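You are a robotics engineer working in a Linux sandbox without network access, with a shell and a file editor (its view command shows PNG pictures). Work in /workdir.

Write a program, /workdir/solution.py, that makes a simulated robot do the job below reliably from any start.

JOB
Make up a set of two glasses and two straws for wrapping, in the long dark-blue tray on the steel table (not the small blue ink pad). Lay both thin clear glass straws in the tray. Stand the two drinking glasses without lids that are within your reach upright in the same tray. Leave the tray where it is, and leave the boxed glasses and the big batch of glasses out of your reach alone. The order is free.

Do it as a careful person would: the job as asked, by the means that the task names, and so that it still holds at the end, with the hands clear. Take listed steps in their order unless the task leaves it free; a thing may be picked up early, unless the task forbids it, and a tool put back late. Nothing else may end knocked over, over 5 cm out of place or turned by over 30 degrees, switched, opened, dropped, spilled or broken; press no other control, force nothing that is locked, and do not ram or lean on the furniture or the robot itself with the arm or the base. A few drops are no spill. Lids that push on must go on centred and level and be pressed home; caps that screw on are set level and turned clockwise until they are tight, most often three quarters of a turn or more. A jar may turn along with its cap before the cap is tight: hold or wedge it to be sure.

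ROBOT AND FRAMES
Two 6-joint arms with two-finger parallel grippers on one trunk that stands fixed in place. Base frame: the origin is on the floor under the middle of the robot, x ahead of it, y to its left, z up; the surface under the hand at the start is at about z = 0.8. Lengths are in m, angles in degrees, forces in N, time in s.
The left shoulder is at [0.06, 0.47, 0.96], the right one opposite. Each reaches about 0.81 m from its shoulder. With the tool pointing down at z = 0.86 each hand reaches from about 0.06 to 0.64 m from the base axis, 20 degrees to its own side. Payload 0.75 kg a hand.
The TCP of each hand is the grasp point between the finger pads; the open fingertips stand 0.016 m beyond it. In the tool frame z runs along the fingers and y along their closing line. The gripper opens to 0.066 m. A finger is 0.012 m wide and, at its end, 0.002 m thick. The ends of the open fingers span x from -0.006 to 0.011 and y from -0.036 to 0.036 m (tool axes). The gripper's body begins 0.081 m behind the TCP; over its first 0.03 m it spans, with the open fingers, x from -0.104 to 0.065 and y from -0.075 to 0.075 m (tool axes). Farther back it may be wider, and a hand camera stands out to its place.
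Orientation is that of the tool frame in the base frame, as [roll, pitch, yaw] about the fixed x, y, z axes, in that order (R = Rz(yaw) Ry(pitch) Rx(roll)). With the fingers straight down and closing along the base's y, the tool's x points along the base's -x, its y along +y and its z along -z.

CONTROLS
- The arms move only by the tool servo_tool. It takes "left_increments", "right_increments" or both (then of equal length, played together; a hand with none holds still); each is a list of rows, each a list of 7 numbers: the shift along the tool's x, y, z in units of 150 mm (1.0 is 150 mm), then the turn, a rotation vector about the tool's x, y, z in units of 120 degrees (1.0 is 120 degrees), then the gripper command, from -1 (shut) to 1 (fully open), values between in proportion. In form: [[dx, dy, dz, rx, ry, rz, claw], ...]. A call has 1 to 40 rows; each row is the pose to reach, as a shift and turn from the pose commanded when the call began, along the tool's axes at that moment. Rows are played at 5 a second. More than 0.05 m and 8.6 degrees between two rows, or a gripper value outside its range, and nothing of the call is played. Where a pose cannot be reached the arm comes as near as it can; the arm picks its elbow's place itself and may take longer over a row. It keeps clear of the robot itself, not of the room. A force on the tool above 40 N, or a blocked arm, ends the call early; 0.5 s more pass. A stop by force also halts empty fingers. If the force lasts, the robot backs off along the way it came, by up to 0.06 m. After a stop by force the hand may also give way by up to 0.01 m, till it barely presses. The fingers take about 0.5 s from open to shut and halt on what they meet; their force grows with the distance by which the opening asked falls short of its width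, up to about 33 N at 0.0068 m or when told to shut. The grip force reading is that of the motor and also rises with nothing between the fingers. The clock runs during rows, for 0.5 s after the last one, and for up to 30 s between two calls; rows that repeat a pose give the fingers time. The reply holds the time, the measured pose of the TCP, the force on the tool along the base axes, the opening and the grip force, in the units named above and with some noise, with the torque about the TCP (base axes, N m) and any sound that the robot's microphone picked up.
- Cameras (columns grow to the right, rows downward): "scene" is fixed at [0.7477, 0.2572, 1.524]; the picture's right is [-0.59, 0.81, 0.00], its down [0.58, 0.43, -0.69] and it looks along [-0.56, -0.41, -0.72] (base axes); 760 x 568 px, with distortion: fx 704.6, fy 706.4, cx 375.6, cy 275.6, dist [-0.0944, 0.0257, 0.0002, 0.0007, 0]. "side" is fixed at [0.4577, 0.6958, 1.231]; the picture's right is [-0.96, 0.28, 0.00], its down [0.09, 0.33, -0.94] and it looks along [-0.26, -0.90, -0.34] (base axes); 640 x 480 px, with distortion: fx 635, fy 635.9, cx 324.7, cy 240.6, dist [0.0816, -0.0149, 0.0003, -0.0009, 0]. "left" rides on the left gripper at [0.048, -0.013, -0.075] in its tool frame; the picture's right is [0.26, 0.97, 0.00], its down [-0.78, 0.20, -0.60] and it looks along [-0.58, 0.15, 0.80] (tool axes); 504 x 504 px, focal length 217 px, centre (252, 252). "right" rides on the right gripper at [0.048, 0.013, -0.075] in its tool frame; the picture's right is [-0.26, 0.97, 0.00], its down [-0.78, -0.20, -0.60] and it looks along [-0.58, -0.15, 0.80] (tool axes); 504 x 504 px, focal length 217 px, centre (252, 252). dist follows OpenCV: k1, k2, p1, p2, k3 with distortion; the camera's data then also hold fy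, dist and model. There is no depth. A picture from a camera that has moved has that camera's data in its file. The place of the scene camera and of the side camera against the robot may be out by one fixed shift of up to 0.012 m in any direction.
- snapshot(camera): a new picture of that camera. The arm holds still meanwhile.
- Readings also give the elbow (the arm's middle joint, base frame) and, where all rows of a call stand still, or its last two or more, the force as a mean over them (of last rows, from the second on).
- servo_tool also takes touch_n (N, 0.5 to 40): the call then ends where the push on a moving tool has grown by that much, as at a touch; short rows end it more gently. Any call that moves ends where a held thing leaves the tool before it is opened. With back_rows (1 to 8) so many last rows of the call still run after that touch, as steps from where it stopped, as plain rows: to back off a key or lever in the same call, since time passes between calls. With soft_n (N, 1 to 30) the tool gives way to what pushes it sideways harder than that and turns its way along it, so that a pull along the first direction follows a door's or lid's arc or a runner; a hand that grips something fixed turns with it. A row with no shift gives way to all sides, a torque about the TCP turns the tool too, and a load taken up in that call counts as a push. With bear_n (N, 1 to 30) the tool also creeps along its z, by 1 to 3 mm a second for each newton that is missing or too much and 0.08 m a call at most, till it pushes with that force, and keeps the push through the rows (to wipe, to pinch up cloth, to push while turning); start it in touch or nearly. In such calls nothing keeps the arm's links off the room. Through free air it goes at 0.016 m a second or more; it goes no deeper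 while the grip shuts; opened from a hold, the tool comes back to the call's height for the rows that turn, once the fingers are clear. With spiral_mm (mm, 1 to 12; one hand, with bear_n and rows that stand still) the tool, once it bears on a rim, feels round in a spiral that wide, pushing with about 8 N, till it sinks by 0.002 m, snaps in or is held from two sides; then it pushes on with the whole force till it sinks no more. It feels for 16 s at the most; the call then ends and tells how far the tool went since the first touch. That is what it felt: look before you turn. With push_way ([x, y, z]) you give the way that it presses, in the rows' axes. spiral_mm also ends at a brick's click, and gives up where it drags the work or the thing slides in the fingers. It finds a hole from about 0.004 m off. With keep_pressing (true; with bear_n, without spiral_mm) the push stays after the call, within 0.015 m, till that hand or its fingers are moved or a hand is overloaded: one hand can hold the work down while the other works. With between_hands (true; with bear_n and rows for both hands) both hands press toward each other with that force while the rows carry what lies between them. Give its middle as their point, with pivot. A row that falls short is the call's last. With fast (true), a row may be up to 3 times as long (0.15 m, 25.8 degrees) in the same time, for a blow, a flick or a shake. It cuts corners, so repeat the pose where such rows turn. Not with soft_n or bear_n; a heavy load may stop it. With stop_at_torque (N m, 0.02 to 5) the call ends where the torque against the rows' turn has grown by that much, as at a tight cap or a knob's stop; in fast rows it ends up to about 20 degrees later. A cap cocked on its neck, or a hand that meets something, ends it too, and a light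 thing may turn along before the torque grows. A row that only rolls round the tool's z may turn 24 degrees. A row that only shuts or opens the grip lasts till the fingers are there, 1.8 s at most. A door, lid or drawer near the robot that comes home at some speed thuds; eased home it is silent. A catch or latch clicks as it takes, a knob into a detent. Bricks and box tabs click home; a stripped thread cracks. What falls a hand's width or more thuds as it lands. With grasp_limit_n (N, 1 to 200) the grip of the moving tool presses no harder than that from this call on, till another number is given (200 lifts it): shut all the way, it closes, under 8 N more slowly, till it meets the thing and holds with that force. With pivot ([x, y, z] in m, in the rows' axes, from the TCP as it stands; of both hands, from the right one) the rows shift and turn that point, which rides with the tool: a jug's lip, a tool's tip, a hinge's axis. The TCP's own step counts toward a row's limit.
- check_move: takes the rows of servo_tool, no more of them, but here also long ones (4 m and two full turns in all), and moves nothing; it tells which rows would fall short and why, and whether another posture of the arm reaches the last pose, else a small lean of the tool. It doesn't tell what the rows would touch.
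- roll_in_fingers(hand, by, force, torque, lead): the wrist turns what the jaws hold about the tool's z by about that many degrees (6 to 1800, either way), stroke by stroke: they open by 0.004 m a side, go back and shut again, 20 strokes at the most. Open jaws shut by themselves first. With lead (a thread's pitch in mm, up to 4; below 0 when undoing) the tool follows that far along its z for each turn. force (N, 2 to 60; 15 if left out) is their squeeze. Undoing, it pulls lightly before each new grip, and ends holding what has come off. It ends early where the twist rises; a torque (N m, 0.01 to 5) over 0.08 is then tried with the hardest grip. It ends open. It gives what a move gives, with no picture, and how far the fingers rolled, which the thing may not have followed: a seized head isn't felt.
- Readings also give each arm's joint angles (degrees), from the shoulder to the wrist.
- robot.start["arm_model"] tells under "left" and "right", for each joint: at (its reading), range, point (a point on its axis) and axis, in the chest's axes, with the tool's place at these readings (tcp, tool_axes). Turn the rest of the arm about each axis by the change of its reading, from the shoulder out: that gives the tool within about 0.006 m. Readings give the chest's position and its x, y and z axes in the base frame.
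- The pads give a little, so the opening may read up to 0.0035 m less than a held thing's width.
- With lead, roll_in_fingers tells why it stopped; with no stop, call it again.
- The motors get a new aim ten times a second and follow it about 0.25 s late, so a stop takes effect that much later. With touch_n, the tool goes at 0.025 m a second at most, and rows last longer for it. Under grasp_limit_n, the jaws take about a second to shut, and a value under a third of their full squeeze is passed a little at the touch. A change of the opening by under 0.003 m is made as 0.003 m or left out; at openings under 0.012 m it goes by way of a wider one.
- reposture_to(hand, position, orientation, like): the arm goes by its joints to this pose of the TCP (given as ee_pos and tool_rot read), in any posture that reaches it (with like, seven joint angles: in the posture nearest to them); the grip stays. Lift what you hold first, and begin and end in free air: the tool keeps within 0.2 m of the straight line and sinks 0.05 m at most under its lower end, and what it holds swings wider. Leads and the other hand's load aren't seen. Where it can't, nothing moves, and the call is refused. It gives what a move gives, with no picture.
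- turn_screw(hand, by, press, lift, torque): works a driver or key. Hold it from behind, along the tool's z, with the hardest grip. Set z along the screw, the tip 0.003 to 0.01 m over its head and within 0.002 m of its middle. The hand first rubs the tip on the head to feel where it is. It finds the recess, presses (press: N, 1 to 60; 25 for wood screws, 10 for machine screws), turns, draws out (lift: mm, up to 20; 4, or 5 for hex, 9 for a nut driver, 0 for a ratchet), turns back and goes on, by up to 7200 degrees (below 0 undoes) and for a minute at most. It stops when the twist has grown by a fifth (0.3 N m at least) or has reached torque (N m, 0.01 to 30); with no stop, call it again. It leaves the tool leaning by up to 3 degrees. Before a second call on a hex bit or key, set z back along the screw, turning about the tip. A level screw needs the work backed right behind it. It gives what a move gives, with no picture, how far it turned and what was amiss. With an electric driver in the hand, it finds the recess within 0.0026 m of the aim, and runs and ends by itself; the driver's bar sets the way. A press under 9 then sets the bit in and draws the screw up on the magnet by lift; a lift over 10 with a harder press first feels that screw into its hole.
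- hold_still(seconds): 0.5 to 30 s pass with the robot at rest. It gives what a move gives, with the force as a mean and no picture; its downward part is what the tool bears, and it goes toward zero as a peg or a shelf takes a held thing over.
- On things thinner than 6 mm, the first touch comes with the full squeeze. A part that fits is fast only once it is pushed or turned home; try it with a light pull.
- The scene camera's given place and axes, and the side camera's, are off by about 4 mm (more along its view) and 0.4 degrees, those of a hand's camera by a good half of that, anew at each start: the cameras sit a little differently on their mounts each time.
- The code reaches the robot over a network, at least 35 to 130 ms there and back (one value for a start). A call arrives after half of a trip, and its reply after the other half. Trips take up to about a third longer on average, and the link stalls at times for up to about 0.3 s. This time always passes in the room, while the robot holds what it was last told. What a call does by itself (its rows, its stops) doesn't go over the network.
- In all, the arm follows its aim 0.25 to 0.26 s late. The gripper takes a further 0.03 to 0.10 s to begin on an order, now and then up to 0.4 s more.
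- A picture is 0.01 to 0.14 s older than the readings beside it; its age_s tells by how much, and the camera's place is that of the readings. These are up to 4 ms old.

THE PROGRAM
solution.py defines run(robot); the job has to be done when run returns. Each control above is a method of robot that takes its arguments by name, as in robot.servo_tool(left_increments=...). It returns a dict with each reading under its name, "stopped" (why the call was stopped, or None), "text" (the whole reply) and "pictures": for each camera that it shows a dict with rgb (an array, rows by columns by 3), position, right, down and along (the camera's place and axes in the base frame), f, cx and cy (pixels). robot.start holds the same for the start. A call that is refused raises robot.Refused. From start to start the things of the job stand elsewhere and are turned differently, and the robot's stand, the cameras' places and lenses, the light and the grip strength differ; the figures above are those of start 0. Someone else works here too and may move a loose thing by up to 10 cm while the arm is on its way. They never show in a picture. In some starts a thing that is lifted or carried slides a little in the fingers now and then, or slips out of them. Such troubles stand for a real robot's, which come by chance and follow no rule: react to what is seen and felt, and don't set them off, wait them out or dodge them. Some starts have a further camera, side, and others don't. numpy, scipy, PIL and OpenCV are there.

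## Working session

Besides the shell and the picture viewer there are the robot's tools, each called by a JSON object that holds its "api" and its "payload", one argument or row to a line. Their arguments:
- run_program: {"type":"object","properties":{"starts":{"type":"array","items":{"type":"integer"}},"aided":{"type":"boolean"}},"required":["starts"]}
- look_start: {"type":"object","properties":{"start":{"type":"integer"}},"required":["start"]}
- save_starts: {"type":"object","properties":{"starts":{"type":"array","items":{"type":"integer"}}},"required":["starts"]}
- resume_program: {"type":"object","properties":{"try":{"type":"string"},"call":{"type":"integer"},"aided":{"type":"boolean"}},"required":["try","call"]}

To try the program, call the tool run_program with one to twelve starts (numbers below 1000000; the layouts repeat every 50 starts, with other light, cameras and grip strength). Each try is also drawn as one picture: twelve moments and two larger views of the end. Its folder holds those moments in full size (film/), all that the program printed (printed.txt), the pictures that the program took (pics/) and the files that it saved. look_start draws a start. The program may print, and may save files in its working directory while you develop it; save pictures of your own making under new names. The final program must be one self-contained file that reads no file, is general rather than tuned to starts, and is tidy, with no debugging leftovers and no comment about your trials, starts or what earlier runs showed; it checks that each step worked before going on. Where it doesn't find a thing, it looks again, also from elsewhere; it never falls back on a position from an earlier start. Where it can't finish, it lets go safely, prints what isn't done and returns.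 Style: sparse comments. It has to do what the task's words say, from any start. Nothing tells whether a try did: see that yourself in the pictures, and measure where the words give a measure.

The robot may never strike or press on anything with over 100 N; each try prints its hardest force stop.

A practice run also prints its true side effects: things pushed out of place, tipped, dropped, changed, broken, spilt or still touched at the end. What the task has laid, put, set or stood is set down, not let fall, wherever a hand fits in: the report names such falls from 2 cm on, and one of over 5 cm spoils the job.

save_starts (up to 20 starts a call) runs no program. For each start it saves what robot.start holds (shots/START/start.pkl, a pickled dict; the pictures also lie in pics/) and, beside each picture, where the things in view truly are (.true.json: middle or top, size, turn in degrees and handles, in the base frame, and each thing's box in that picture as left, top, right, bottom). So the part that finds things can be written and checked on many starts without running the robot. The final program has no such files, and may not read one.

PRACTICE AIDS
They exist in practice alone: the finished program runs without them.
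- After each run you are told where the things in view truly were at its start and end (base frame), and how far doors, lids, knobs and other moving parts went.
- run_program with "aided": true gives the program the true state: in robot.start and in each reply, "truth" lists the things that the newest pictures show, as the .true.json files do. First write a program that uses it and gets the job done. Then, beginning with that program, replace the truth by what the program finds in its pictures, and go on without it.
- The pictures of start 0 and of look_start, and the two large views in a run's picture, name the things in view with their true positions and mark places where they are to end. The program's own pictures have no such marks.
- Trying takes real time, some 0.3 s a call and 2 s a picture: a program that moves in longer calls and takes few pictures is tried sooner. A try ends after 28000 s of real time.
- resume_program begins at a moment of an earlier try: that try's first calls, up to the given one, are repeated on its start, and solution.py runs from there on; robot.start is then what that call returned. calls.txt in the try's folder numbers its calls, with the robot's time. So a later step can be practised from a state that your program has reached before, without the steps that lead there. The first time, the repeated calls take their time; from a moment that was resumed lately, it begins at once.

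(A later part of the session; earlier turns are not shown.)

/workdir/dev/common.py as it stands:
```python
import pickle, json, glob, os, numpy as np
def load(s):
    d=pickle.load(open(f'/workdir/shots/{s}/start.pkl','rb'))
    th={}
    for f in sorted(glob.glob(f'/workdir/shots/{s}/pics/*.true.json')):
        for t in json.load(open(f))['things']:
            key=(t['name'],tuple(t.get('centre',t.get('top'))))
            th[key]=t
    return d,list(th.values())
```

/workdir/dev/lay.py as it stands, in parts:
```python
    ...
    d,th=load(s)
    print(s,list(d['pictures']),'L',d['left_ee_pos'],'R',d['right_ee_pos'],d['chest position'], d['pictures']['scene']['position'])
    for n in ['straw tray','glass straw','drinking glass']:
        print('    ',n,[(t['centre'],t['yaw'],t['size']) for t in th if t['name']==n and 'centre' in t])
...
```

```bash
cd /workdir/dev; cat > lay2.py <<'EOF'
from common import *
import cv2
tiles=[]
for s in range(40):
    d,th=load(s)
    im=np.full((300,380,3),255,np.uint8)
    def P(x,y): return (int(190-y*380),int(300-(x-0.05)*400)) if 0 else (int(190-y*400),int(300-(x-0.05)*400))
    for t in th:
        if 'centre' not in t or 'moves' in t: continue
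        c=t['centre']
        if t['name']=='drinking glass': cv2.circle(im,P(*c[:2]),int(.036*400),(0,160,0),1); continue
        if 'size' in t:
            a=np.radians(t['yaw']);u=np.array([np.cos(a),np.sin(a)]);v=np.array([-u[1],u[0]])
            pts=[np.array(c[:2])+u*i*t['size'][0]/2+v*j*t['size'][1]/2 for i,j in[(1,1),(1,-1),(-1,-1),(-1,1)]]
        else: pts=[p[:2] for p in t['corners']]
        col={'straw tray':(200,0,0),'glass straw':(0,0,255)}.get(t['name'],(120,120,120))
        cv2.polylines(im,[np.array([P(*p) for p in pts])],True,col,1)
    cv2.putText(im,str(s)+(' side' if 'side' in d['pictures'] else ''),(5,15),0,.5,(0,0,0))
    cv2.circle(im,P(.06,.47),4,(0,0,0),-1);cv2.circle(im,P(.06,-.47),4,(0,0,0),-1)
    cv2.rectangle(im,(0,0),(379,299),(0,0,0))
    tiles.append(im)
for k in range(2):
    cv2.imwrite(f'lay{k}.png',np.vstack([np.hstack(tiles[k*20+r*5:k*20+r*5+5]) for r in range(4)]))
for k in range(4):
    T=[cv2.resize(load(s)[0]['pictures']['scene']['rgb'][...,::-1],(640,478)) for s in range(k*9,k*9+9)]
    cv2.imwrite(f'scene{k}.jpg',np.vstack([np.hstack(T[r*3:r*3+3]) for r in range(3)]),[1,92])
EOF
python3 lay2.py
```

```text
(no output)
```

View /workdir/dev/lay0.png

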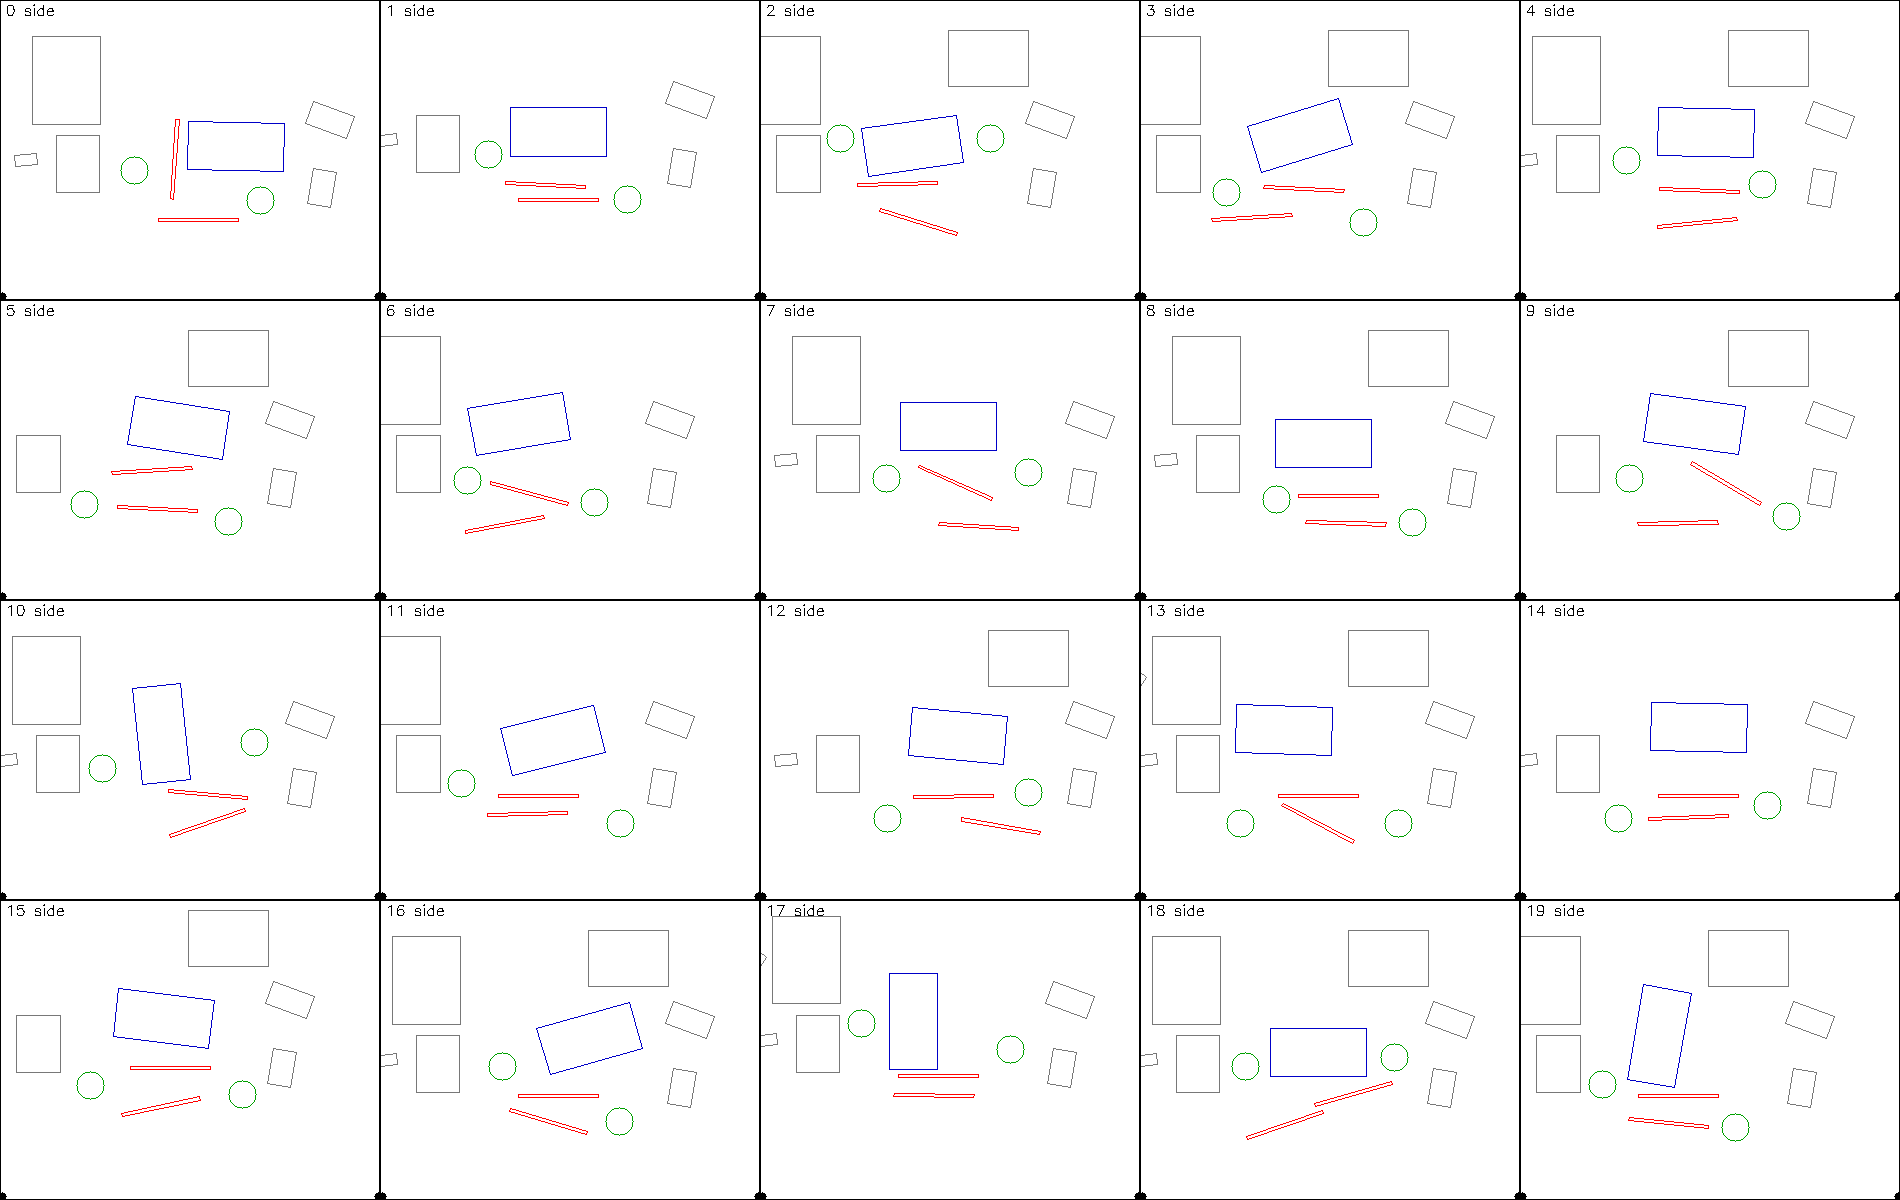

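View /workdir/dev/lay1.png

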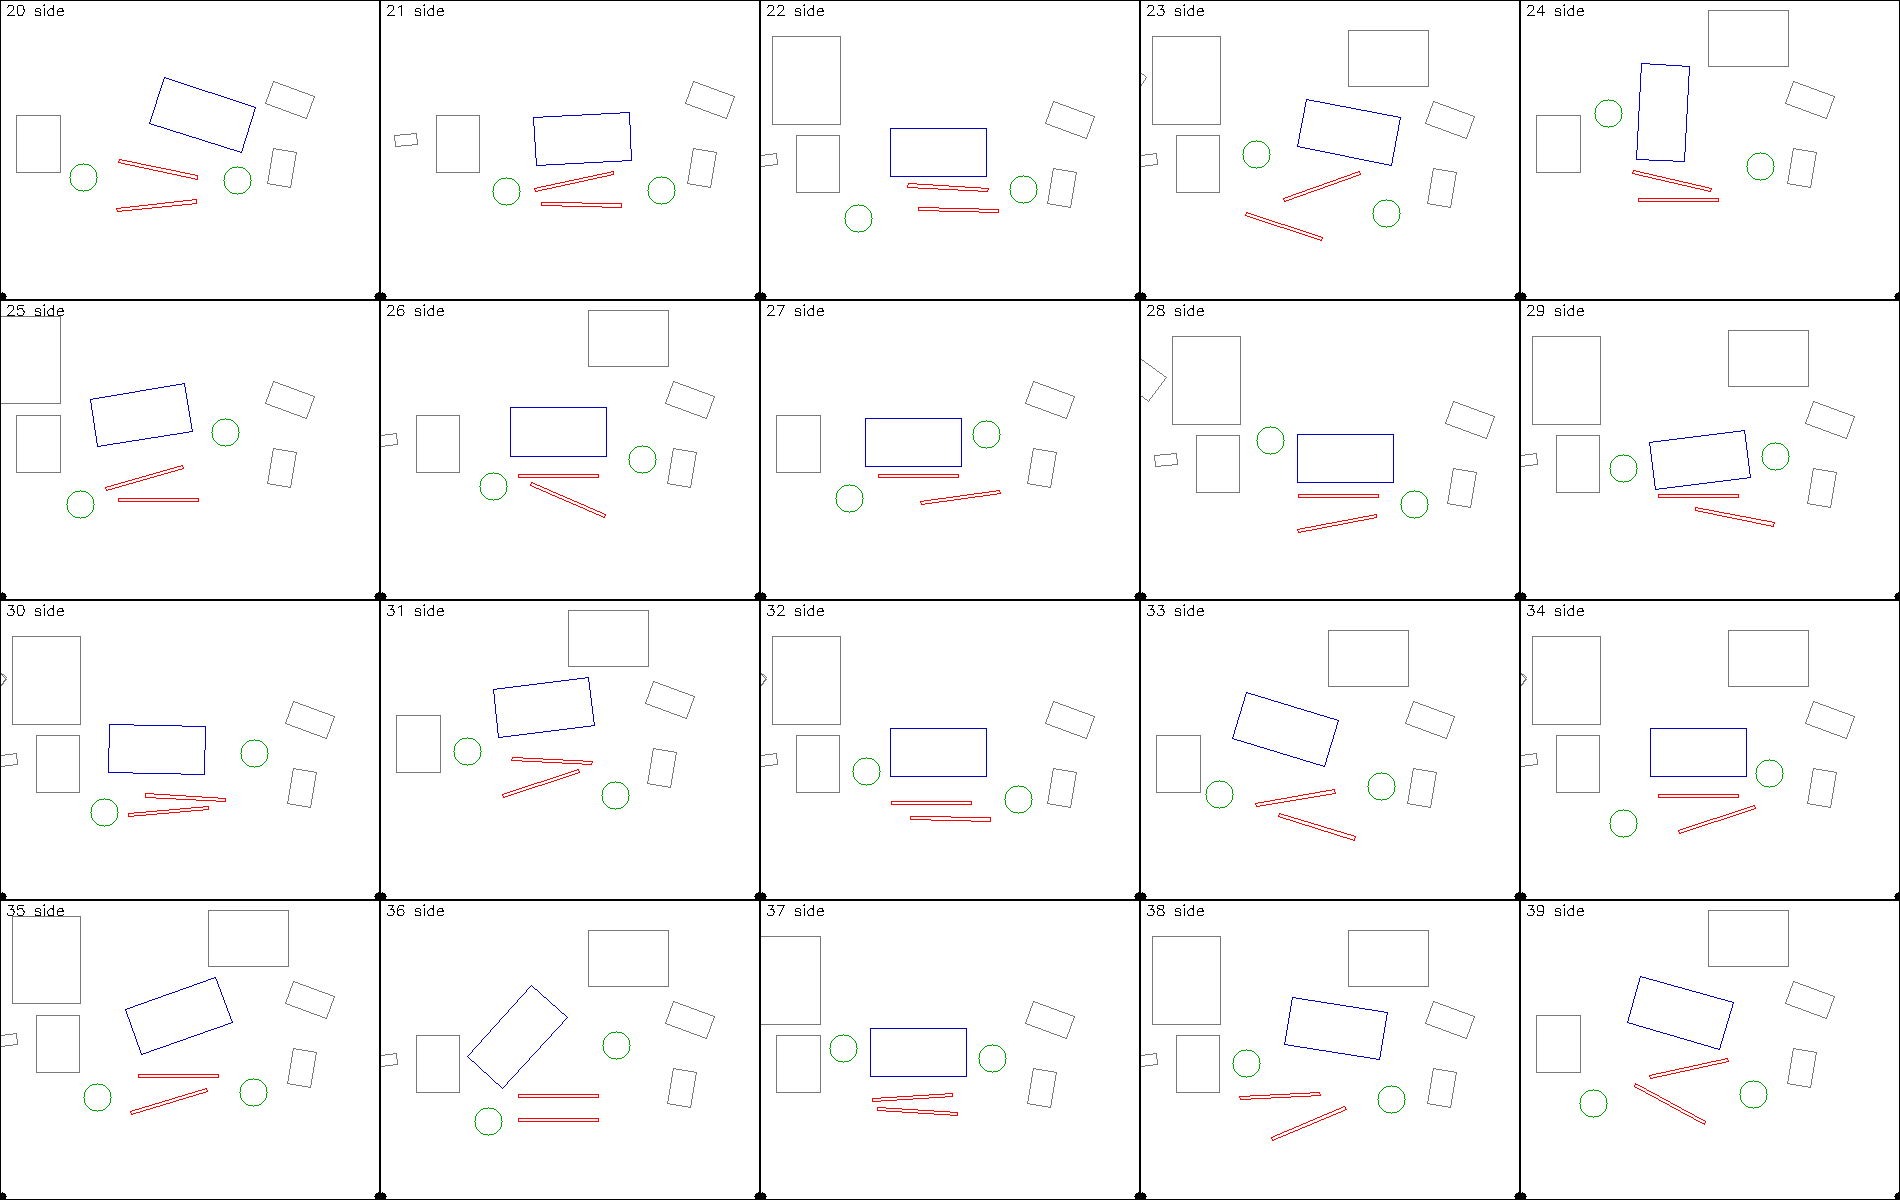

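View /workdir/dev/scene0.jpg

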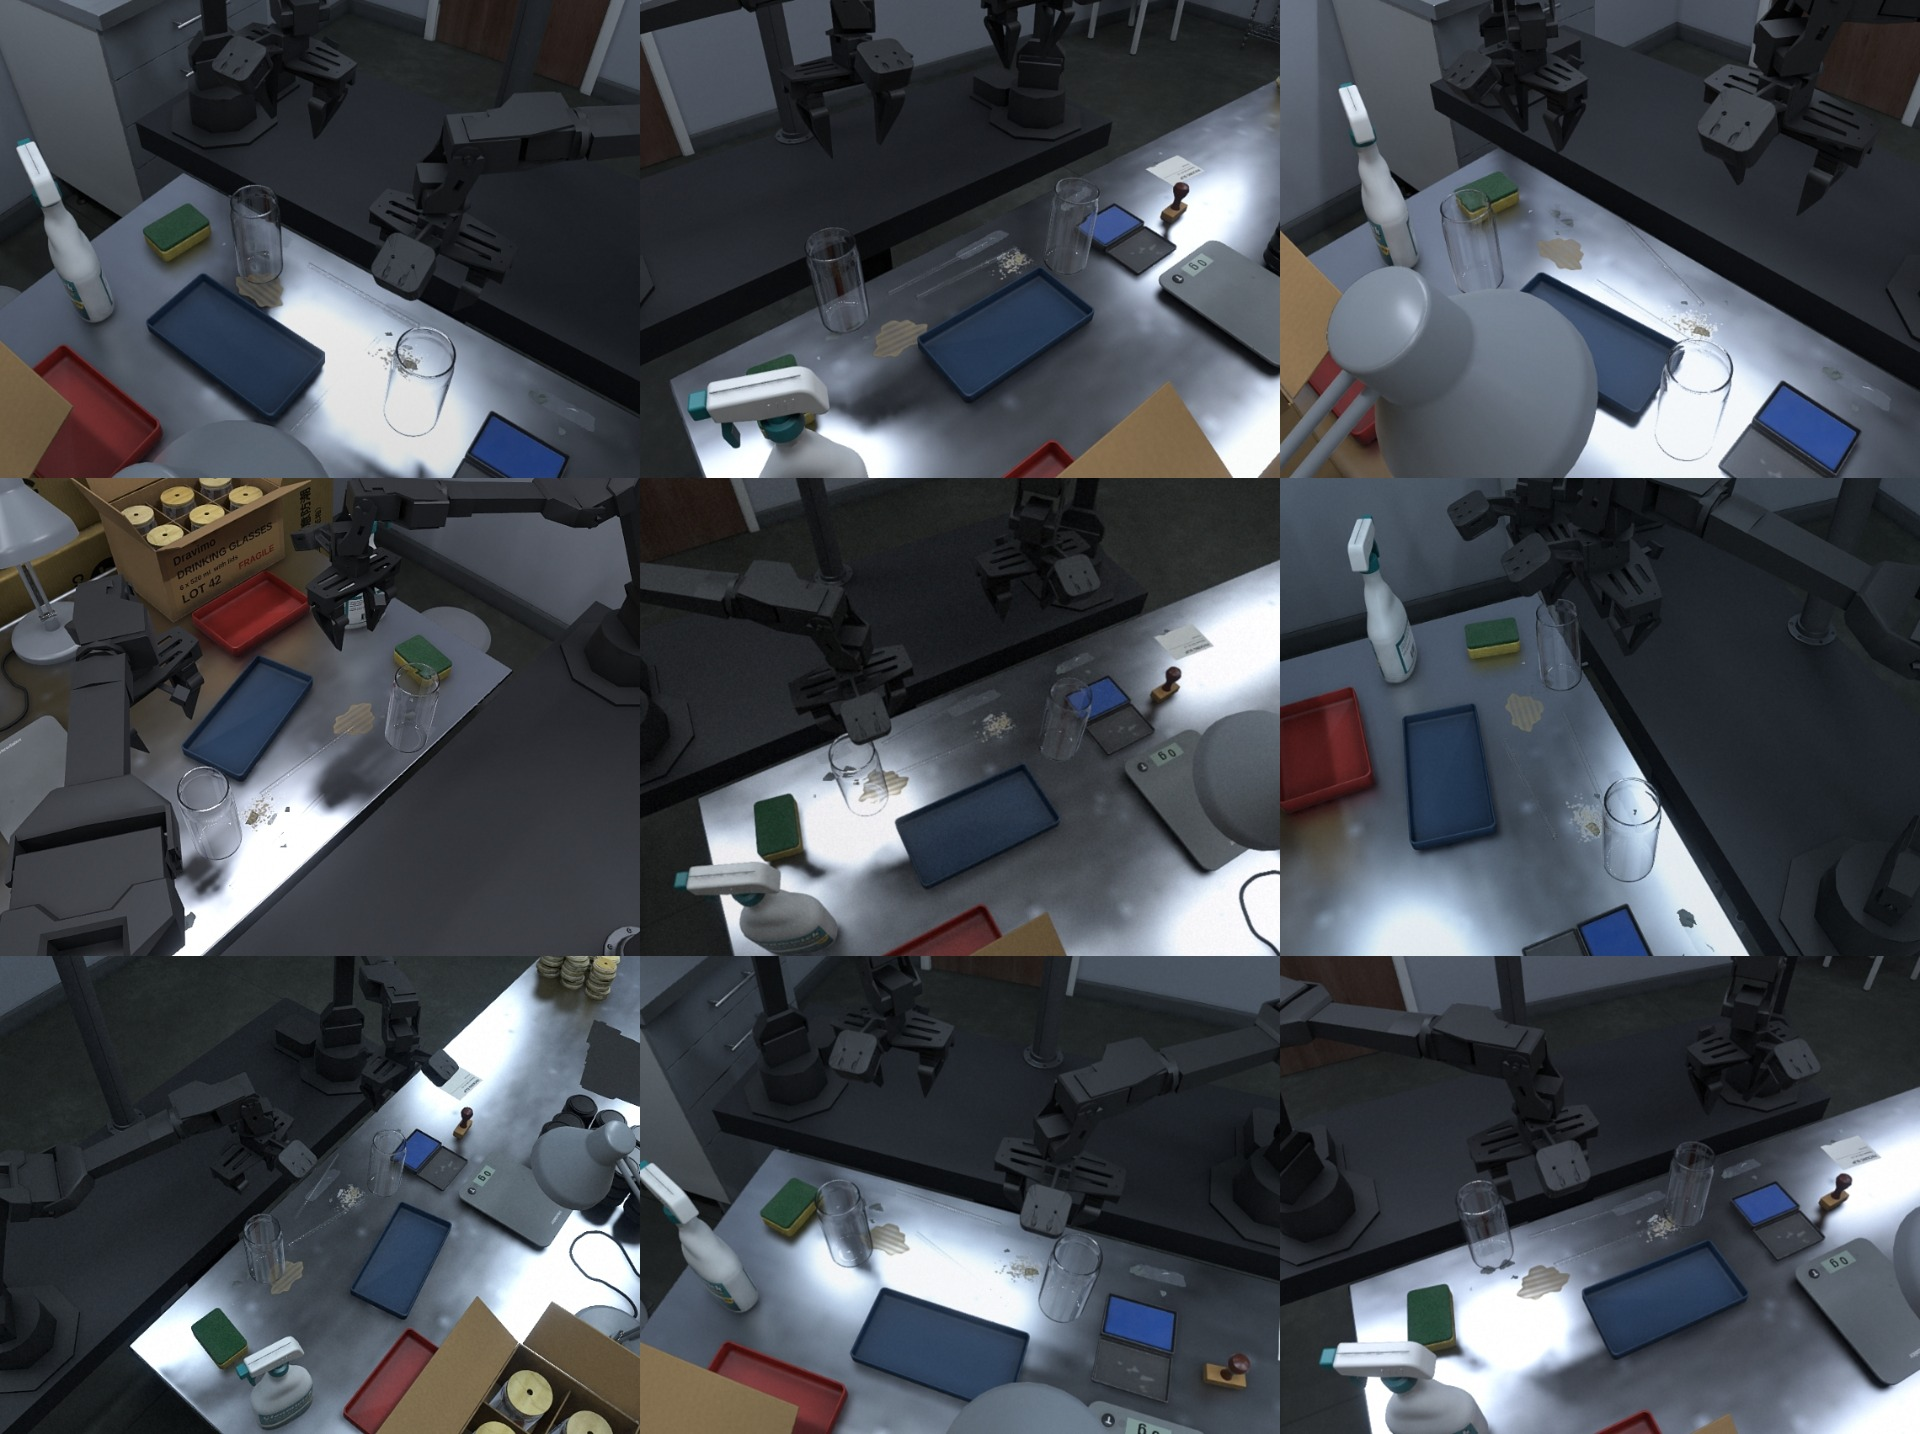

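```bash
cd /workdir/dev; cat > crop.py <<'EOF'
from common import *
import cv2
T=[]
for s in [0,1,4,5,8,11]:
    d,_=load(s)
    th=json.load(open(f'/workdir/shots/{s}/pics/000_side.true.json'))['things']
    b=[t['box'] for t in th if t['name']=='drinking glass' and 'box' in t]
    b=max(b,key=lambda b:b[3]-b[1])
    im=d['pictures']['side']['rgb'][...,::-1]
    c=im[max(b[1]-10,0):b[3]+10,max(b[0]-10,0):b[2]+10]
    T.append(cv2.resize(c,(int(c.shape[1]*560/c.shape[0]),560),interpolation=cv2.INTER_CUBIC))
a=np.hstack(T)
a=(255*(a/255.)**.7).astype(np.uint8)
cv2.imwrite('crop.jpg',a,[1,92])
T=[cv2.resize(load(s)[0]['pictures']['side']['rgb'][...,::-1],(480,360)) for s in range(1,9)]
cv2.imwrite(f'side.jpg',np.vstack([np.hstack(T[r*4:r*4+4]) for r in range(2)]),[1,92])
EOF
python3 crop.py
```

```text
(no output)
```

View /workdir/dev/crop.jpg

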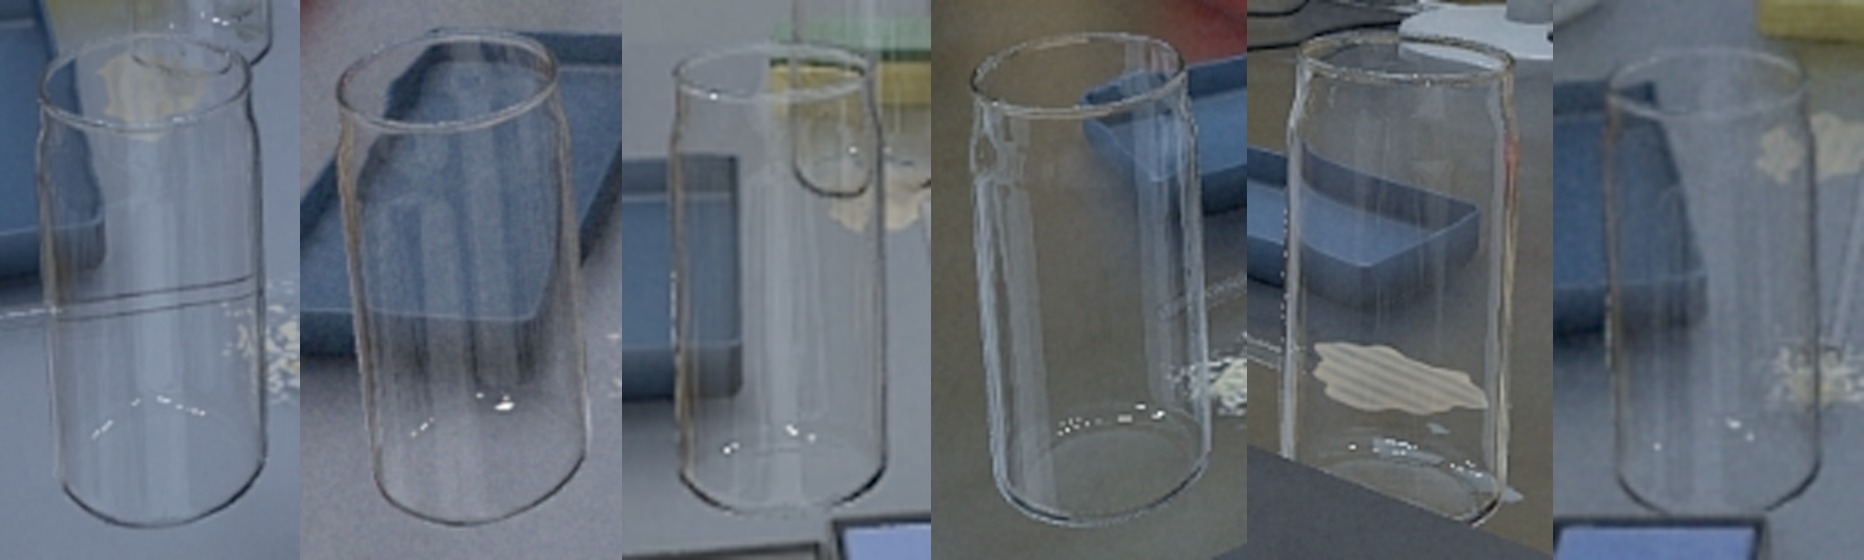

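View /workdir/dev/side.jpg

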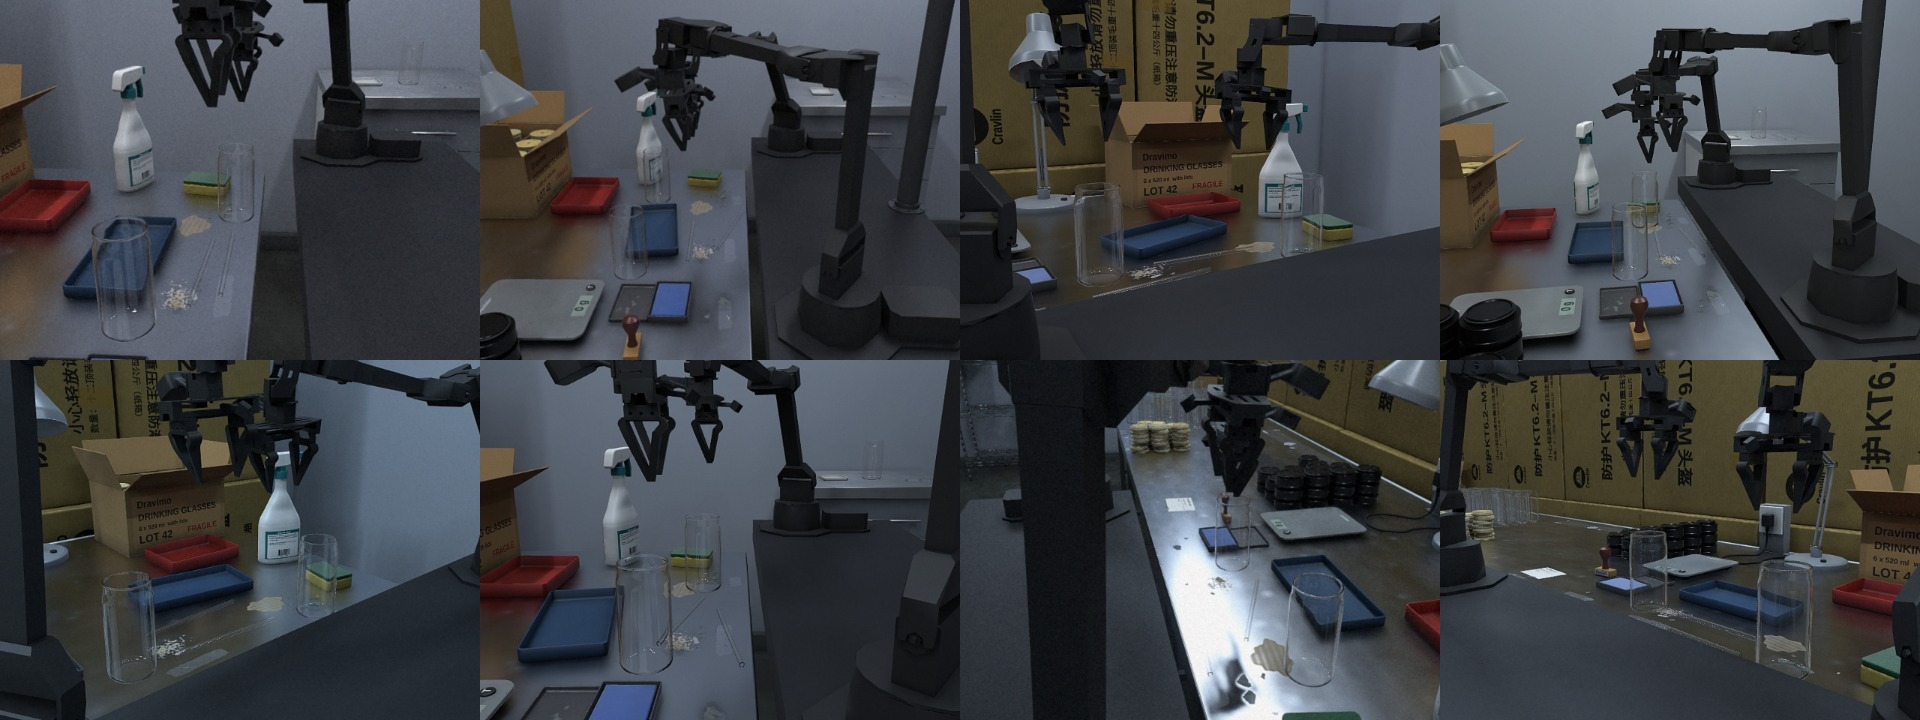

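```bash
cd /workdir/dev; cat > base.py <<'EOF'
import numpy as np, pickle, cv2, time
from scipy.spatial.transform import Rotation as Rot

def pose(p,R):
    T=np.eye(4);T[:3,:3]=R;T[:3,3]=p;return T
def read_pose(r,h):
    return pose(r[h+'_ee_pos'],Rot.from_euler('xyz',r[h+'_tool_rot'],degrees=True).as_matrix())
DOWN=np.diag([-1.,1.,-1.])
def orient(yaw,pitch=0.,roll=0.):
    # yaw: heading of the camera's far side; pitch>0 leans the fingers toward that heading
    return Rot.from_euler('z',yaw,degrees=True).as_matrix()@Rot.from_euler('y',-pitch,degrees=True).as_matrix()@Rot.from_euler('x',roll,degrees=True).as_matrix()@DOWN
class Log:
    def __init__(s,robot):
        s.robot=robot;s.log=[('start',{},s.strip(robot.start))];s.last=robot.start
    def strip(s,r):
        r=dict(r)
        if 'pictures' in r:
            r['pictures']={c:{k:(v if k!='rgb' else cv2.imencode('.png',v)[1]) for k,v in p.items()} for c,p in r['pictures'].items()}
        return r
    def call(s,name,tag='',**kw):
        r=getattr(s.robot,name)(**kw)
        s.log.append((name,dict(kw,tag=tag),s.strip(r)))
        if 'left_ee_pos' in r: s.last=r
        return r
    def save(s): pickle.dump(s.log,open('log.pkl','wb'))
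def rows_to(T0,T1,grip,step=0.03,turn=6.,hold=1):
    d=T0[:3,:3].T@(T1[:3,3]-T0[:3,3]);w=Rot.from_matrix(T0[:3,:3].T@T1[:3,:3]).as_rotvec(degrees=True)
    n=max(1,int(np.ceil(max(np.linalg.norm(d)/step,np.linalg.norm(w)/turn))))
    return [[*map(float,d*f/0.15),*map(float,w*f/120),float(grip)] for f in list(np.arange(1,n+1)/n)+[1.]*hold]
EOF
cat > exp1.py <<'EOF'
def run(robot):
    L=Log(robot)
    try:
        cmd={h:read_pose(robot.start,h) for h in('left','right')}
        def go(h,p,R,g=1,**kw):
            T=pose(p,R);t=time.time()
            r=L.call('servo_tool',**{h+'_increments':rows_to(cmd[h],T,g)},**kw)
            M=read_pose(r,h)
            print(h,np.round(p,3),'err mm',np.round((M[:3,3]-p)*1000,1),'deg',np.round(Rot.from_matrix(M[:3,:3]@R.T).as_rotvec(degrees=True),1),r['stopped'],r[h+'_ft_force'],r[h+'_joint angles'],list(r['pictures']),r['clock'],round(time.time()-t,1))
            cmd[h]=T
            return r
        r=go('right',[0.27,-0.25,1.12],orient(20))
        print(r['text']);print(r.keys())
        for p,R in [([.33,.1,1.05],orient(0)),([.36,.05,1.05],orient(-30)),([.3,.02,1.05],orient(-60)),([.3,.02,1.05],orient(-60,-25)),([.33,.02,1.0],orient(0,-25)),([.33,.02,.95],orient(-30,0)),([.42,.05,.95],orient(-45,10)),([.42,.05,.90],orient(-45,0)),([.30,.03,.90],orient(-90,0)),([.30,.03,1.05],orient(-90,0)),([.30,.25,1.1],orient(-20,0))]:
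            r=go('left',p,R)
            if 'left' not in r['pictures']:
                t=time.time();r=L.call('snapshot',camera='left');print('snap',time.time()-t,r['clock'] if 'clock' in r else r.keys())
        print(r['text'])
        for p,R in [([.33,-.05,1.05],orient(0)),([.36,0,1.05],orient(30)),([.3,.02,1.05],orient(60)),([.3,.02,1.05],orient(60,-25)),([.33,-.02,1.0],orient(0,-25)),([.42,0,.97],orient(45,20)),([.42,0,.90],orient(45,20)),([.30,.03,.90],orient(90,0)),([.30,.03,1.05],orient(90,0)),([.30,-.2,1.1],orient(20,0))]:
            r=go('right',p,R)
            if 'right' not in r['pictures']: r=L.call('snapshot',camera='right')
        r=L.call('check_move',right_increments=rows_to(cmd['right'],pose([.55,.15,.95],orient(45)),1,step=.1,turn=30))
        print(r)
        L.call('snapshot',camera='scene');L.call('snapshot',camera='side')
    finally:
        L.save()
EOF
cat base.py exp1.py > ../solution.py
```

```text
(no output)
```

{"api": "run_program", "payload": {
  "starts": [4],
  "aided": true
}}

```text
start 4: the program ran to its end; ended at 46 s after 46 calls; force stops 0; side effects: none; picture: runs/003_start4/film.png
truly, at the start (base frame, m): glass straw middle [0.242, 0.032, 0.804], turned -84.0 degrees; straw tray top [0.468, 0.009, 0.803], turned 89.0 degrees; glass straw middle [0.324, 0.027, 0.804], turned 88.0 degrees; drinking glass middle [0.4, 0.209, 0.874], turned -170.0 degrees; drinking glass middle [0.34, -0.131, 0.874], turned 90.0 degrees; sponge middle [0.33, -0.28, 0.816]; straw tray middle [0.468, 0.009, 0.811], turned 89.0 degrees; spray bottle middle [0.5, -0.3, 0.935], turned 70.0 degrees; spray bottle trigger middle [0.487, -0.334, 1.025], turned to -0.0 degrees (shut 0.0, open 20.0); ink pad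 middle [0.39, 0.33, 0.808], turned -90.0 degrees; kitchen scale tare button middle [0.514, 0.305, 0.819], slid to -0.0 (shut 0.0, open 0.002); reject tray middle [0.655, -0.145, 0.815], turned -90.0 degrees; long sample box flap middle [0.712, -0.175, 0.998], turned to 150.1 degrees (shut 0.0, open 190.0); rubber stamp middle [0.4, 0.46, 0.837], turned -85.0 degrees; kitchen scale middle [0.6, 0.36, 0.809], turned -90.0 degrees
truly, at the end (base frame, m): glass straw middle [0.242, 0.032, 0.804], turned -84.0 degrees; straw tray top [0.468, 0.009, 0.803], turned 89.0 degrees; glass straw middle [0.324, 0.027, 0.804], turned 88.0 degrees; drinking glass middle [0.4, 0.209, 0.874], turned -170.0 degrees; drinking glass middle [0.34, -0.131, 0.874], turned 90.0 degrees; sponge middle [0.33, -0.28, 0.816]; ink pad middle [0.39, 0.33, 0.808], turned -90.0 degrees; spray bottle trigger middle [0.487, -0.334, 1.025], turned to -0.0 degrees (shut 0.0, open 20.0); spray bottle middle [0.5, -0.3, 0.935], turned 70.0 degrees; rubber stamp middle [0.4, 0.46, 0.837], turned -85.0 degrees; kitchen scale tare button middle [0.514, 0.305, 0.819], slid to -0.0 (shut 0.0, open 0.002); straw tray middle [0.468, 0.009, 0.811], turned 89.0 degrees; kitchen scale middle [0.6, 0.36, 0.809], turned -90.0 degrees; packing slip middle [0.31, 0.6, 0.8], its own corners [[0.277, 0.655, 0.8], [0.269, 0.55, 0.8], [0.343, 0.545, 0.8], [0.351, 0.65, 0.8]], 100% lying open; black plastic lid middle [0.598, 0.512, 0.882], turned 54.0 degrees; black plastic lid middle [0.599, 0.512, 0.849], turned -133.0 degrees
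truly, parts that move: spray bottle trigger turns from 0 (shut) to 20 (open) degrees: -0 at the start, -0 to -0 on the way, -0 at the end; kitchen scale tare button slides from 0 (shut) to 2 (open) mm: -0 at the start, -0 to -0 on the way, -0 at the end; long sample box flap turns from 0 (shut) to 190 (open) degrees: 150.1 at the start, 150.1 to 150.1 on the way, 150.1 at the end; short sample box flap turns from 0 (shut) to 190 (open) degrees: 112 at the start, 112 to 112 on the way, 112 at the end
, 0.032, 0.804], 'size': [0.2, 0.008, 0.008], 'yaw': -84.0, 'tilt': 0, 'foot_top_z': [0.8, 0.808]}, {'name': 'straw tray', 'top': [0.468, 0.009, 0.803], 'size': [0.228, 0.108], 'yaw': 89.0}, {'name': 'glass straw', 'centre': [0.324, 0.027, 0.804], 'size': [0.2, 0.008, 0.008], 'yaw': 88.0, 'tilt': 0, 'foot_top_z': [0.8, 0.808]}, {'name': 'drinking glass', 'centre': [0.4, 0.209, 0.874], 'size': [0.072, 0.07, 0.148], 'yaw': -170.0, 'tilt': 0, 'foot_top_z': [0.8, 0.948]}, {'name': 'drinking glass', 'centre': [0.34, -0.131, 0.874], 'size': [0.072, 0.07, 0.148], 'yaw': 90.0, 'tilt': 0, 'foot_top_z': [0.8, 0.948]}, {'name': 'sponge', 'centre': [0.33, -0.28, 0.816], 'corners': [[0.379, -0.258, 0.803], [0.291, -0.243, 0.803], [0.281, -0.302, 0.817], [0.369, -0.317, 0.829]], 'top_z': 0.832}, {'name': 'ink pad', 'centre': [0.39, 0.33, 0.808], 'size': [0.11, 0.144, 0.016], 'yaw': -90.0, 'tilt': 0, 'foot_top_z': [0.8, 0.816]}, {'name': 'spray bottle trigger', 'centre': [0.487, -0.334, 1.025], 'handles': [[0.485, -0.341, 1.02]], 'moves': 'turns', 'axis': [0.94, -0.34, 0.0], 'pivot': [0.489, -0.331, 1.048], 'now': -0.0, 'shut_open': [0.0, 20.0]}, {'name': 'spray bottle', 'centre': [0.5, -0.3, 0.935], 'size': [0.111, 0.058, 0.27], 'yaw': 70.0, 'tilt': 0, 'foot_top_z': [0.8, 1.07]}, {'name':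 'rubber stamp', 'centre': [0.4, 0.46, 0.837], 'size': [0.056, 0.029, 0.074], 'yaw': -85.0, 'tilt': 0, 'foot_top_z': [0.8, 0.873]}, {'name': 'kitchen scale tare button', 'centre': [0.514, 0.305, 0.819], 'handles': [[0.514, 0.305, 0.821]], 'moves': 'slides', 'axis': [0.0, 0.0, -1.0], 'now': -0.0, 'shut_open': [0.0, 0.002]}, {'name': 'straw tray', 'centre': [0.468, 0.009, 0.811], 'size': [0.24, 0.12, 0.022], 'yaw': 89.0, 'tilt': 0, 'foot_top_z': [0.8, 0.822]}, {'name': 'kitchen scale', 'centre': [0.6, 0.36, 0.809], 'size': [0.17, 0.22, 0.018], 'yaw': -90.0, 'tilt': 0, 'foot_top_z': [0.8, 0.818]}, {'name': 'packing slip', 'centre': [0.31, 0.6, 0.8], 'corners': [[0.351, 0.65, 0.8], [0.277, 0.655, 0.8], [0.269, 0.55, 0.8], [0.343, 0.545, 0.8]], 'top_z': 0.801, 'own_corners': [[0.277, 0.655, 0.8], [0.269, 0.55, 0.8], [0.343, 0.545, 0.8], [0.351, 0.65, 0.8]], 'lies_open': 1.0}, {'name': 'black plastic lid', 'centre': [0.598, 0.512, 0.882], 'size': [0.075, 0.075, 0.033], 'yaw': 54.0, 'tilt': 180, 'foot_top_z': [0.866, 0.899]}, {'name': 'black plastic lid', 'centre': [0.599, 0.512, 0.849], 'size': [0.075, 0.075, 0.033], 'yaw': -133.0, 'tilt': 180, 'foot_top_z': [0.833, 0.866]}], 'pictures': {}}
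```

```bash
cd /workdir; ls runs/003_start4 runs/003_start4/pics | head -30; cut -c1-600 runs/003_start4/printed.txt | grep -v "^left_\|^right_"; cat > dev/sheet.py <<'EOF'
import pickle,sys,cv2,numpy as np
def loadlog(run):
    log=pickle.load(open(f'/workdir/runs/{run}/log.pkl','rb'))
    for n,kw,r in log:
        for c,p in r.get('pictures',{}).items(): p['rgb']=cv2.imdecode(p['rgb'],1)
    return log
def sheet(ims,name,cols=4,size=480,gamma=1):
    T=[]
    for im in ims:
        h,w=im.shape[:2];k=size/max(h,w);t=np.zeros((size,size,3),np.uint8)
        r=cv2.resize(im,(int(w*k),int(h*k)),interpolation=cv2.INTER_AREA if k<1 else cv2.INTER_CUBIC);t[:r.shape[0],:r.shape[1]]=r;T.append(t)
    while len(T)%cols:T.append(T[0]*0)
    a=np.vstack([np.hstack(T[i:i+cols]) for i in range(0,len(T),cols)])
    if gamma!=1:a=(255*(a/255.)**gamma).astype(np.uint8)
    cv2.imwrite('/workdir/dev/'+name,a,[1,92])
if __name__=='__main__':
    log=loadlog(sys.argv[1])
    ims=[]
    for i,(n,kw,r) in enumerate(log):
        if i==0: continue
        for c,p in r.get('pictures',{}).items():
            im=p['rgb'][...,::-1].copy();cv2.putText(im,f"{i} {c} {kw.get('tag','')}",(5,20),0,.6,(0,255,255),1);ims.append(im)
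    a=int(sys.argv[2]);b=int(sys.argv[3])
    print(len(ims));sheet(ims[a:b],'sheet.jpg',cols=int(sys.argv[4]) if len(sys.argv)>4 else 4,size=int(sys.argv[5]) if len(sys.argv)>5 else 480,gamma=.8)
EOF
python3 dev/sheet.py 003_start4 0 12
```

```text
runs/003_start4:
calls.txt
film
film.png
log.pkl
pics
printed.txt
solution.py

runs/003_start4/pics:
000_left.json
000_left.png
000_right.json
000_right.png
000_scene.json
000_scene.png
000_side.json
000_side.png
003_left.json
003_left.png
006_left.json
006_left.png
008_left.json
008_left.png
010_left.json
010_left.png
013_left.json
013_left.png
015_left.json
015_left.png
right [ 0.27 -0.25  1.12] err mm [1.1 3.4 1.3] deg [ 0.3 -0.1 -0.1] None [8.1, 10.2, 6.0] [46.5, -9.1, 0.0, 88.4, 0.1, 100.4, 26.6] [] 2.2 3.0
clock: 2.2
right joints allow a turn about the tool's z of: [140.0, -200.0]
chest position: [-0.0, -0.0, 0.9601]
chest axes: [[1.0, 0.0, 0.0], [0.0, 1.0, 0.0], [0.0, 0.0, 1.0]]
dict_keys(['stopped', 'text', 'clock', 'left_ee_pos', 'left_tool_rot', 'left_ft_force', 'left_ft_torque', 'left_opening', 'left_gripper_force', 'left_joint angles', 'left_elbow', 'right_ee_pos', 'right_tool_rot', 'right_ft_force', 'right_ft_torque', 'right_opening', 'right_gripper_force', 'right_joint angles', 'right_elbow', "right joints allow a turn about the tool's z of", 'chest position', 'chest axes', 'truth', 'pictures'])
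left [0.33 0.1  1.05] err mm [0.6 1.4 4.4] deg [-0.1 -0.1  0.2] None [-4.4, 7.3, -2.6] [53.7, 20.0, 0.0, 63.7, 0.1, 96.2, 53.8] [] 3.6 1.4
snap 0.46559739112854004 dict_keys(['stopped', 'text', 'taken', 'truth', 'pictures'])
left [0.36 0.05 1.05] err mm [1.3 0.6 3.5] deg [-0.4 -0.2  0.1] None [-16.3, 22.7, -13.8] [54.3, 37.3, 0.0, 35.1, 0.0, 107.2, 24.4] [] 5.4 1.7
snap 0.6334118843078613 dict_keys(['stopped', 'text', 'taken', 'truth', 'pictures'])
left [0.3  0.02 1.05] err mm [  2.6  -1.4 -13.8] deg [1.6 0.7 0.3] None [15.6, -27.4, 9.2] [61.8, 36.7, 0.0, 39.7, -0.1, 105.4, 2.0] [] 7.2 1.9
snap 0.4087820053100586 dict_keys(['stopped', 'text', 'taken', 'truth', 'pictures'])
left [0.3  0.02 1.05] err mm [1.  0.8 6.9] deg [-16.9 -10.1   0. ] None [-3.4, 7.2, -0.7] [61.8, 48.0, 0.0, 14.3, -0.1, 123.0, 1.8] [] 8.2 1.1
snap 0.3947939872741699 dict_keys(['stopped', 'text', 'taken', 'truth', 'pictures'])
left [0.33 0.02 1.  ] err mm [  7.1 -14.5  -9.7] deg [-14.3  -8.4  -0.4] None [19.5, -24.9, 4.8] [51.4, 39.6, 0.0, 46.0, 21.7, 94.2, 49.4] [] 11.0 2.4
snap 0.617408275604248 dict_keys(['stopped', 'text', 'taken', 'truth', 'pictures'])
left [0.33 0.02 0.95] err mm [ 16.9 -26.7  -6.8] deg [-14.3  -8.1   0.3] None [13.5, -20.5, 0.6] [58.8, 30.8, 0.0, 69.4, 0.5, 63.5, 28.9] [] 13.3 2.1
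snap 0.4108870029449463 dict_keys(['stopped', 'text', 'taken', 'truth', 'pictures'])
left [0.42 0.05 0.95] err mm [ 12.4 -26.4  -3. ] deg [-14.6  -8.2   0.2] None [14.9, -18.3, 0.3] [49.4, 29.6, 0.0, 73.1, 3.0, 51.0, 3.6] [] 14.9 1.5
snap 0.427809476852417 dict_keys(['stopped', 'text', 'taken', 'truth', 'pictures'])
left [0.42 0.05 0.9 ] err mm [ 22.4 -41.4  19.9] deg [-16.1  -9.4   0.1] None [-16.2, 18.2, -2.2] [49.2, 40.2, 0.0, 57.7, 3.8, 63.8, 3.1] [] 16.2 1.8
snap 0.6255133152008057 dict_keys(['stopped', 'text', 'taken', 'truth', 'pictures'])
left [0.3  0.03 0.9 ] err mm [ 26.2 -40.  -10.9] deg [-14.3  -8.6   0.3] None [10.6, -17.1, -2.5] [61.2, 32.0, 0.0, 78.0, -0.8, 53.4, -28.1] [] 18.6 2.5
snap 0.5051822662353516 dict_keys(['stopped', 'text', 'taken', 'truth', 'pictures'])
left [0.3  0.03 1.05] err mm [  1.1   0.3 -17.2] deg [-14.4  -8.7   0. ] None [1.4, -0.1, -8.3] [61.6, 16.9, 0.0, 74.2, -0.9, 72.2, -28.3] [] 20.6 3.0
snap 0.44544315338134766 dict_keys(['stopped', 'text', 'taken', 'truth', 'pictures'])
left [0.3  0.25 1.1 ] err mm [ -3.7   3.7 -67.2] deg [-16.   -9.1  -0.3] None [9.6, -8.9, 2.1] [38.1, -17.9, 0.0, 115.9, 7.7, 65.2, 15.6] [] 23.8 3.0
snap 0.6377480030059814 dict_keys(['stopped', 'text', 'taken', 'truth', 'pictures'])
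taken
right [ 0.33 -0.05  1.05] err mm [-1.6 -4.1  5.2] deg [ 0.1 -0.2  0.1] None [-12.9, -21.2, -11.3] [57.2, 30.0, 0.0, 47.5, -0.1, 102.3, 57.1] [] 26.2 3.0
right [0.36 0.   1.05] err mm [-11.9 -21.9   5.8] deg [  1.   -0.5 -12.9] None [-2.0, -3.5, 1.6] [57.3, 48.3, 0.0, 13.8, 0.0, 116.8, 40.1] [] 27.6 1.7
right [0.3  0.02 1.05] err mm [ -5.5 -10.2  -8.8] deg [ -0.6  -0.  -12.8] None [-3.0, -5.4, -5.3] [64.0, 48.8, 0.0, 15.8, -0.3, 116.0, 16.6] [] 29.4 2.3
right [0.3  0.02 1.05] err mm [ -5.5 -10.1  -8.5] deg [ 19.6 -14.9 -12.5] None [-1.8, -5.0, -5.5] [64.0, 48.8, 0.0, 15.8, -0.3, 116.0, 16.6] [] 30.2 1.0
right [ 0.33 -0.02  1.  ] err mm [ -1.8   1.  -17.1] deg [ 19.3 -14.4 -11.7] None [13.3, 18.7, 3.2] [51.6, 25.5, 0.0, 72.0, 21.7, 71.5, 53.9] [] 33.0 2.6
right [0.42 0.   0.97] err mm [  5.  -12.2  12.6] deg [ 19.3 -14.1 -12.3] None [10.8, 16.6, 0.8] [54.8, 21.5, 0.0, 85.8, -19.4, 31.7, 36.1] [] 36.2 2.7
right [0.42 0.   0.9 ] err mm [22.   5.6 34.4] deg [ 20.1 -14.7 -12. ] None [-9.2, -12.1, 1.9] [54.4, 28.9, 0.0, 84.0, -23.0, 25.3, 39.8] [] 37.7 1.7
right [0.3  0.03 0.9 ] err mm [36.7 32.5 18.3] deg [ 20.8 -15.3 -12.6] None [-8.2, -20.0, -2.9] [65.1, 36.2, 0.0, 67.0, -9.7, 52.6, -7.9] [] 40.4 3.3
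right [0.3  0.03 1.05] err mm [ -3.4 -14.3 -15.9] deg [ 18.8 -14.7 -12.3] None [-0.3, -1.7, -8.2] [67.2, 21.3, 0.0, 68.9, -9.2, 67.7, -8.5] [] 42.4 2.6
right [ 0.3 -0.2  1.1] err mm [-57.4  -6.2 -87.2] deg [ 20.1 -14.9 -12. ] None [7.1, 9.7, 4.6] [58.1, -21.6, 0.0, 124.5, -5.6, 52.7, 52.7] [] 45.6 3.7
{'stopped': None, 'text': 'right hand would fall short: row 4, 5, 6 (row 4: the arm is stretched; short by 0.051 m and 2.0 degrees; no clear posture reaches the last pose from here)', 'right hand would fall short': 'row 4, 5, 6 (row 4: the arm is stretched; short by 0.051 m and 2.0 degrees; no clear posture reaches the last pose from here)', 'truth': [{'name': 'glass straw', 'centre': [0.242, 0.032, 0.804], 'size': [0.2, 0.008, 0.008], 'yaw': -84.0, 'tilt': 0, 'foot_top_z': [0.8, 0.808]}, {'name': 'straw tray', 'top': [0.468, 0.009, 0.803], 'size': [0.228, 0.108], 'yaw': 89.0}, {'name': 'glass
23
```

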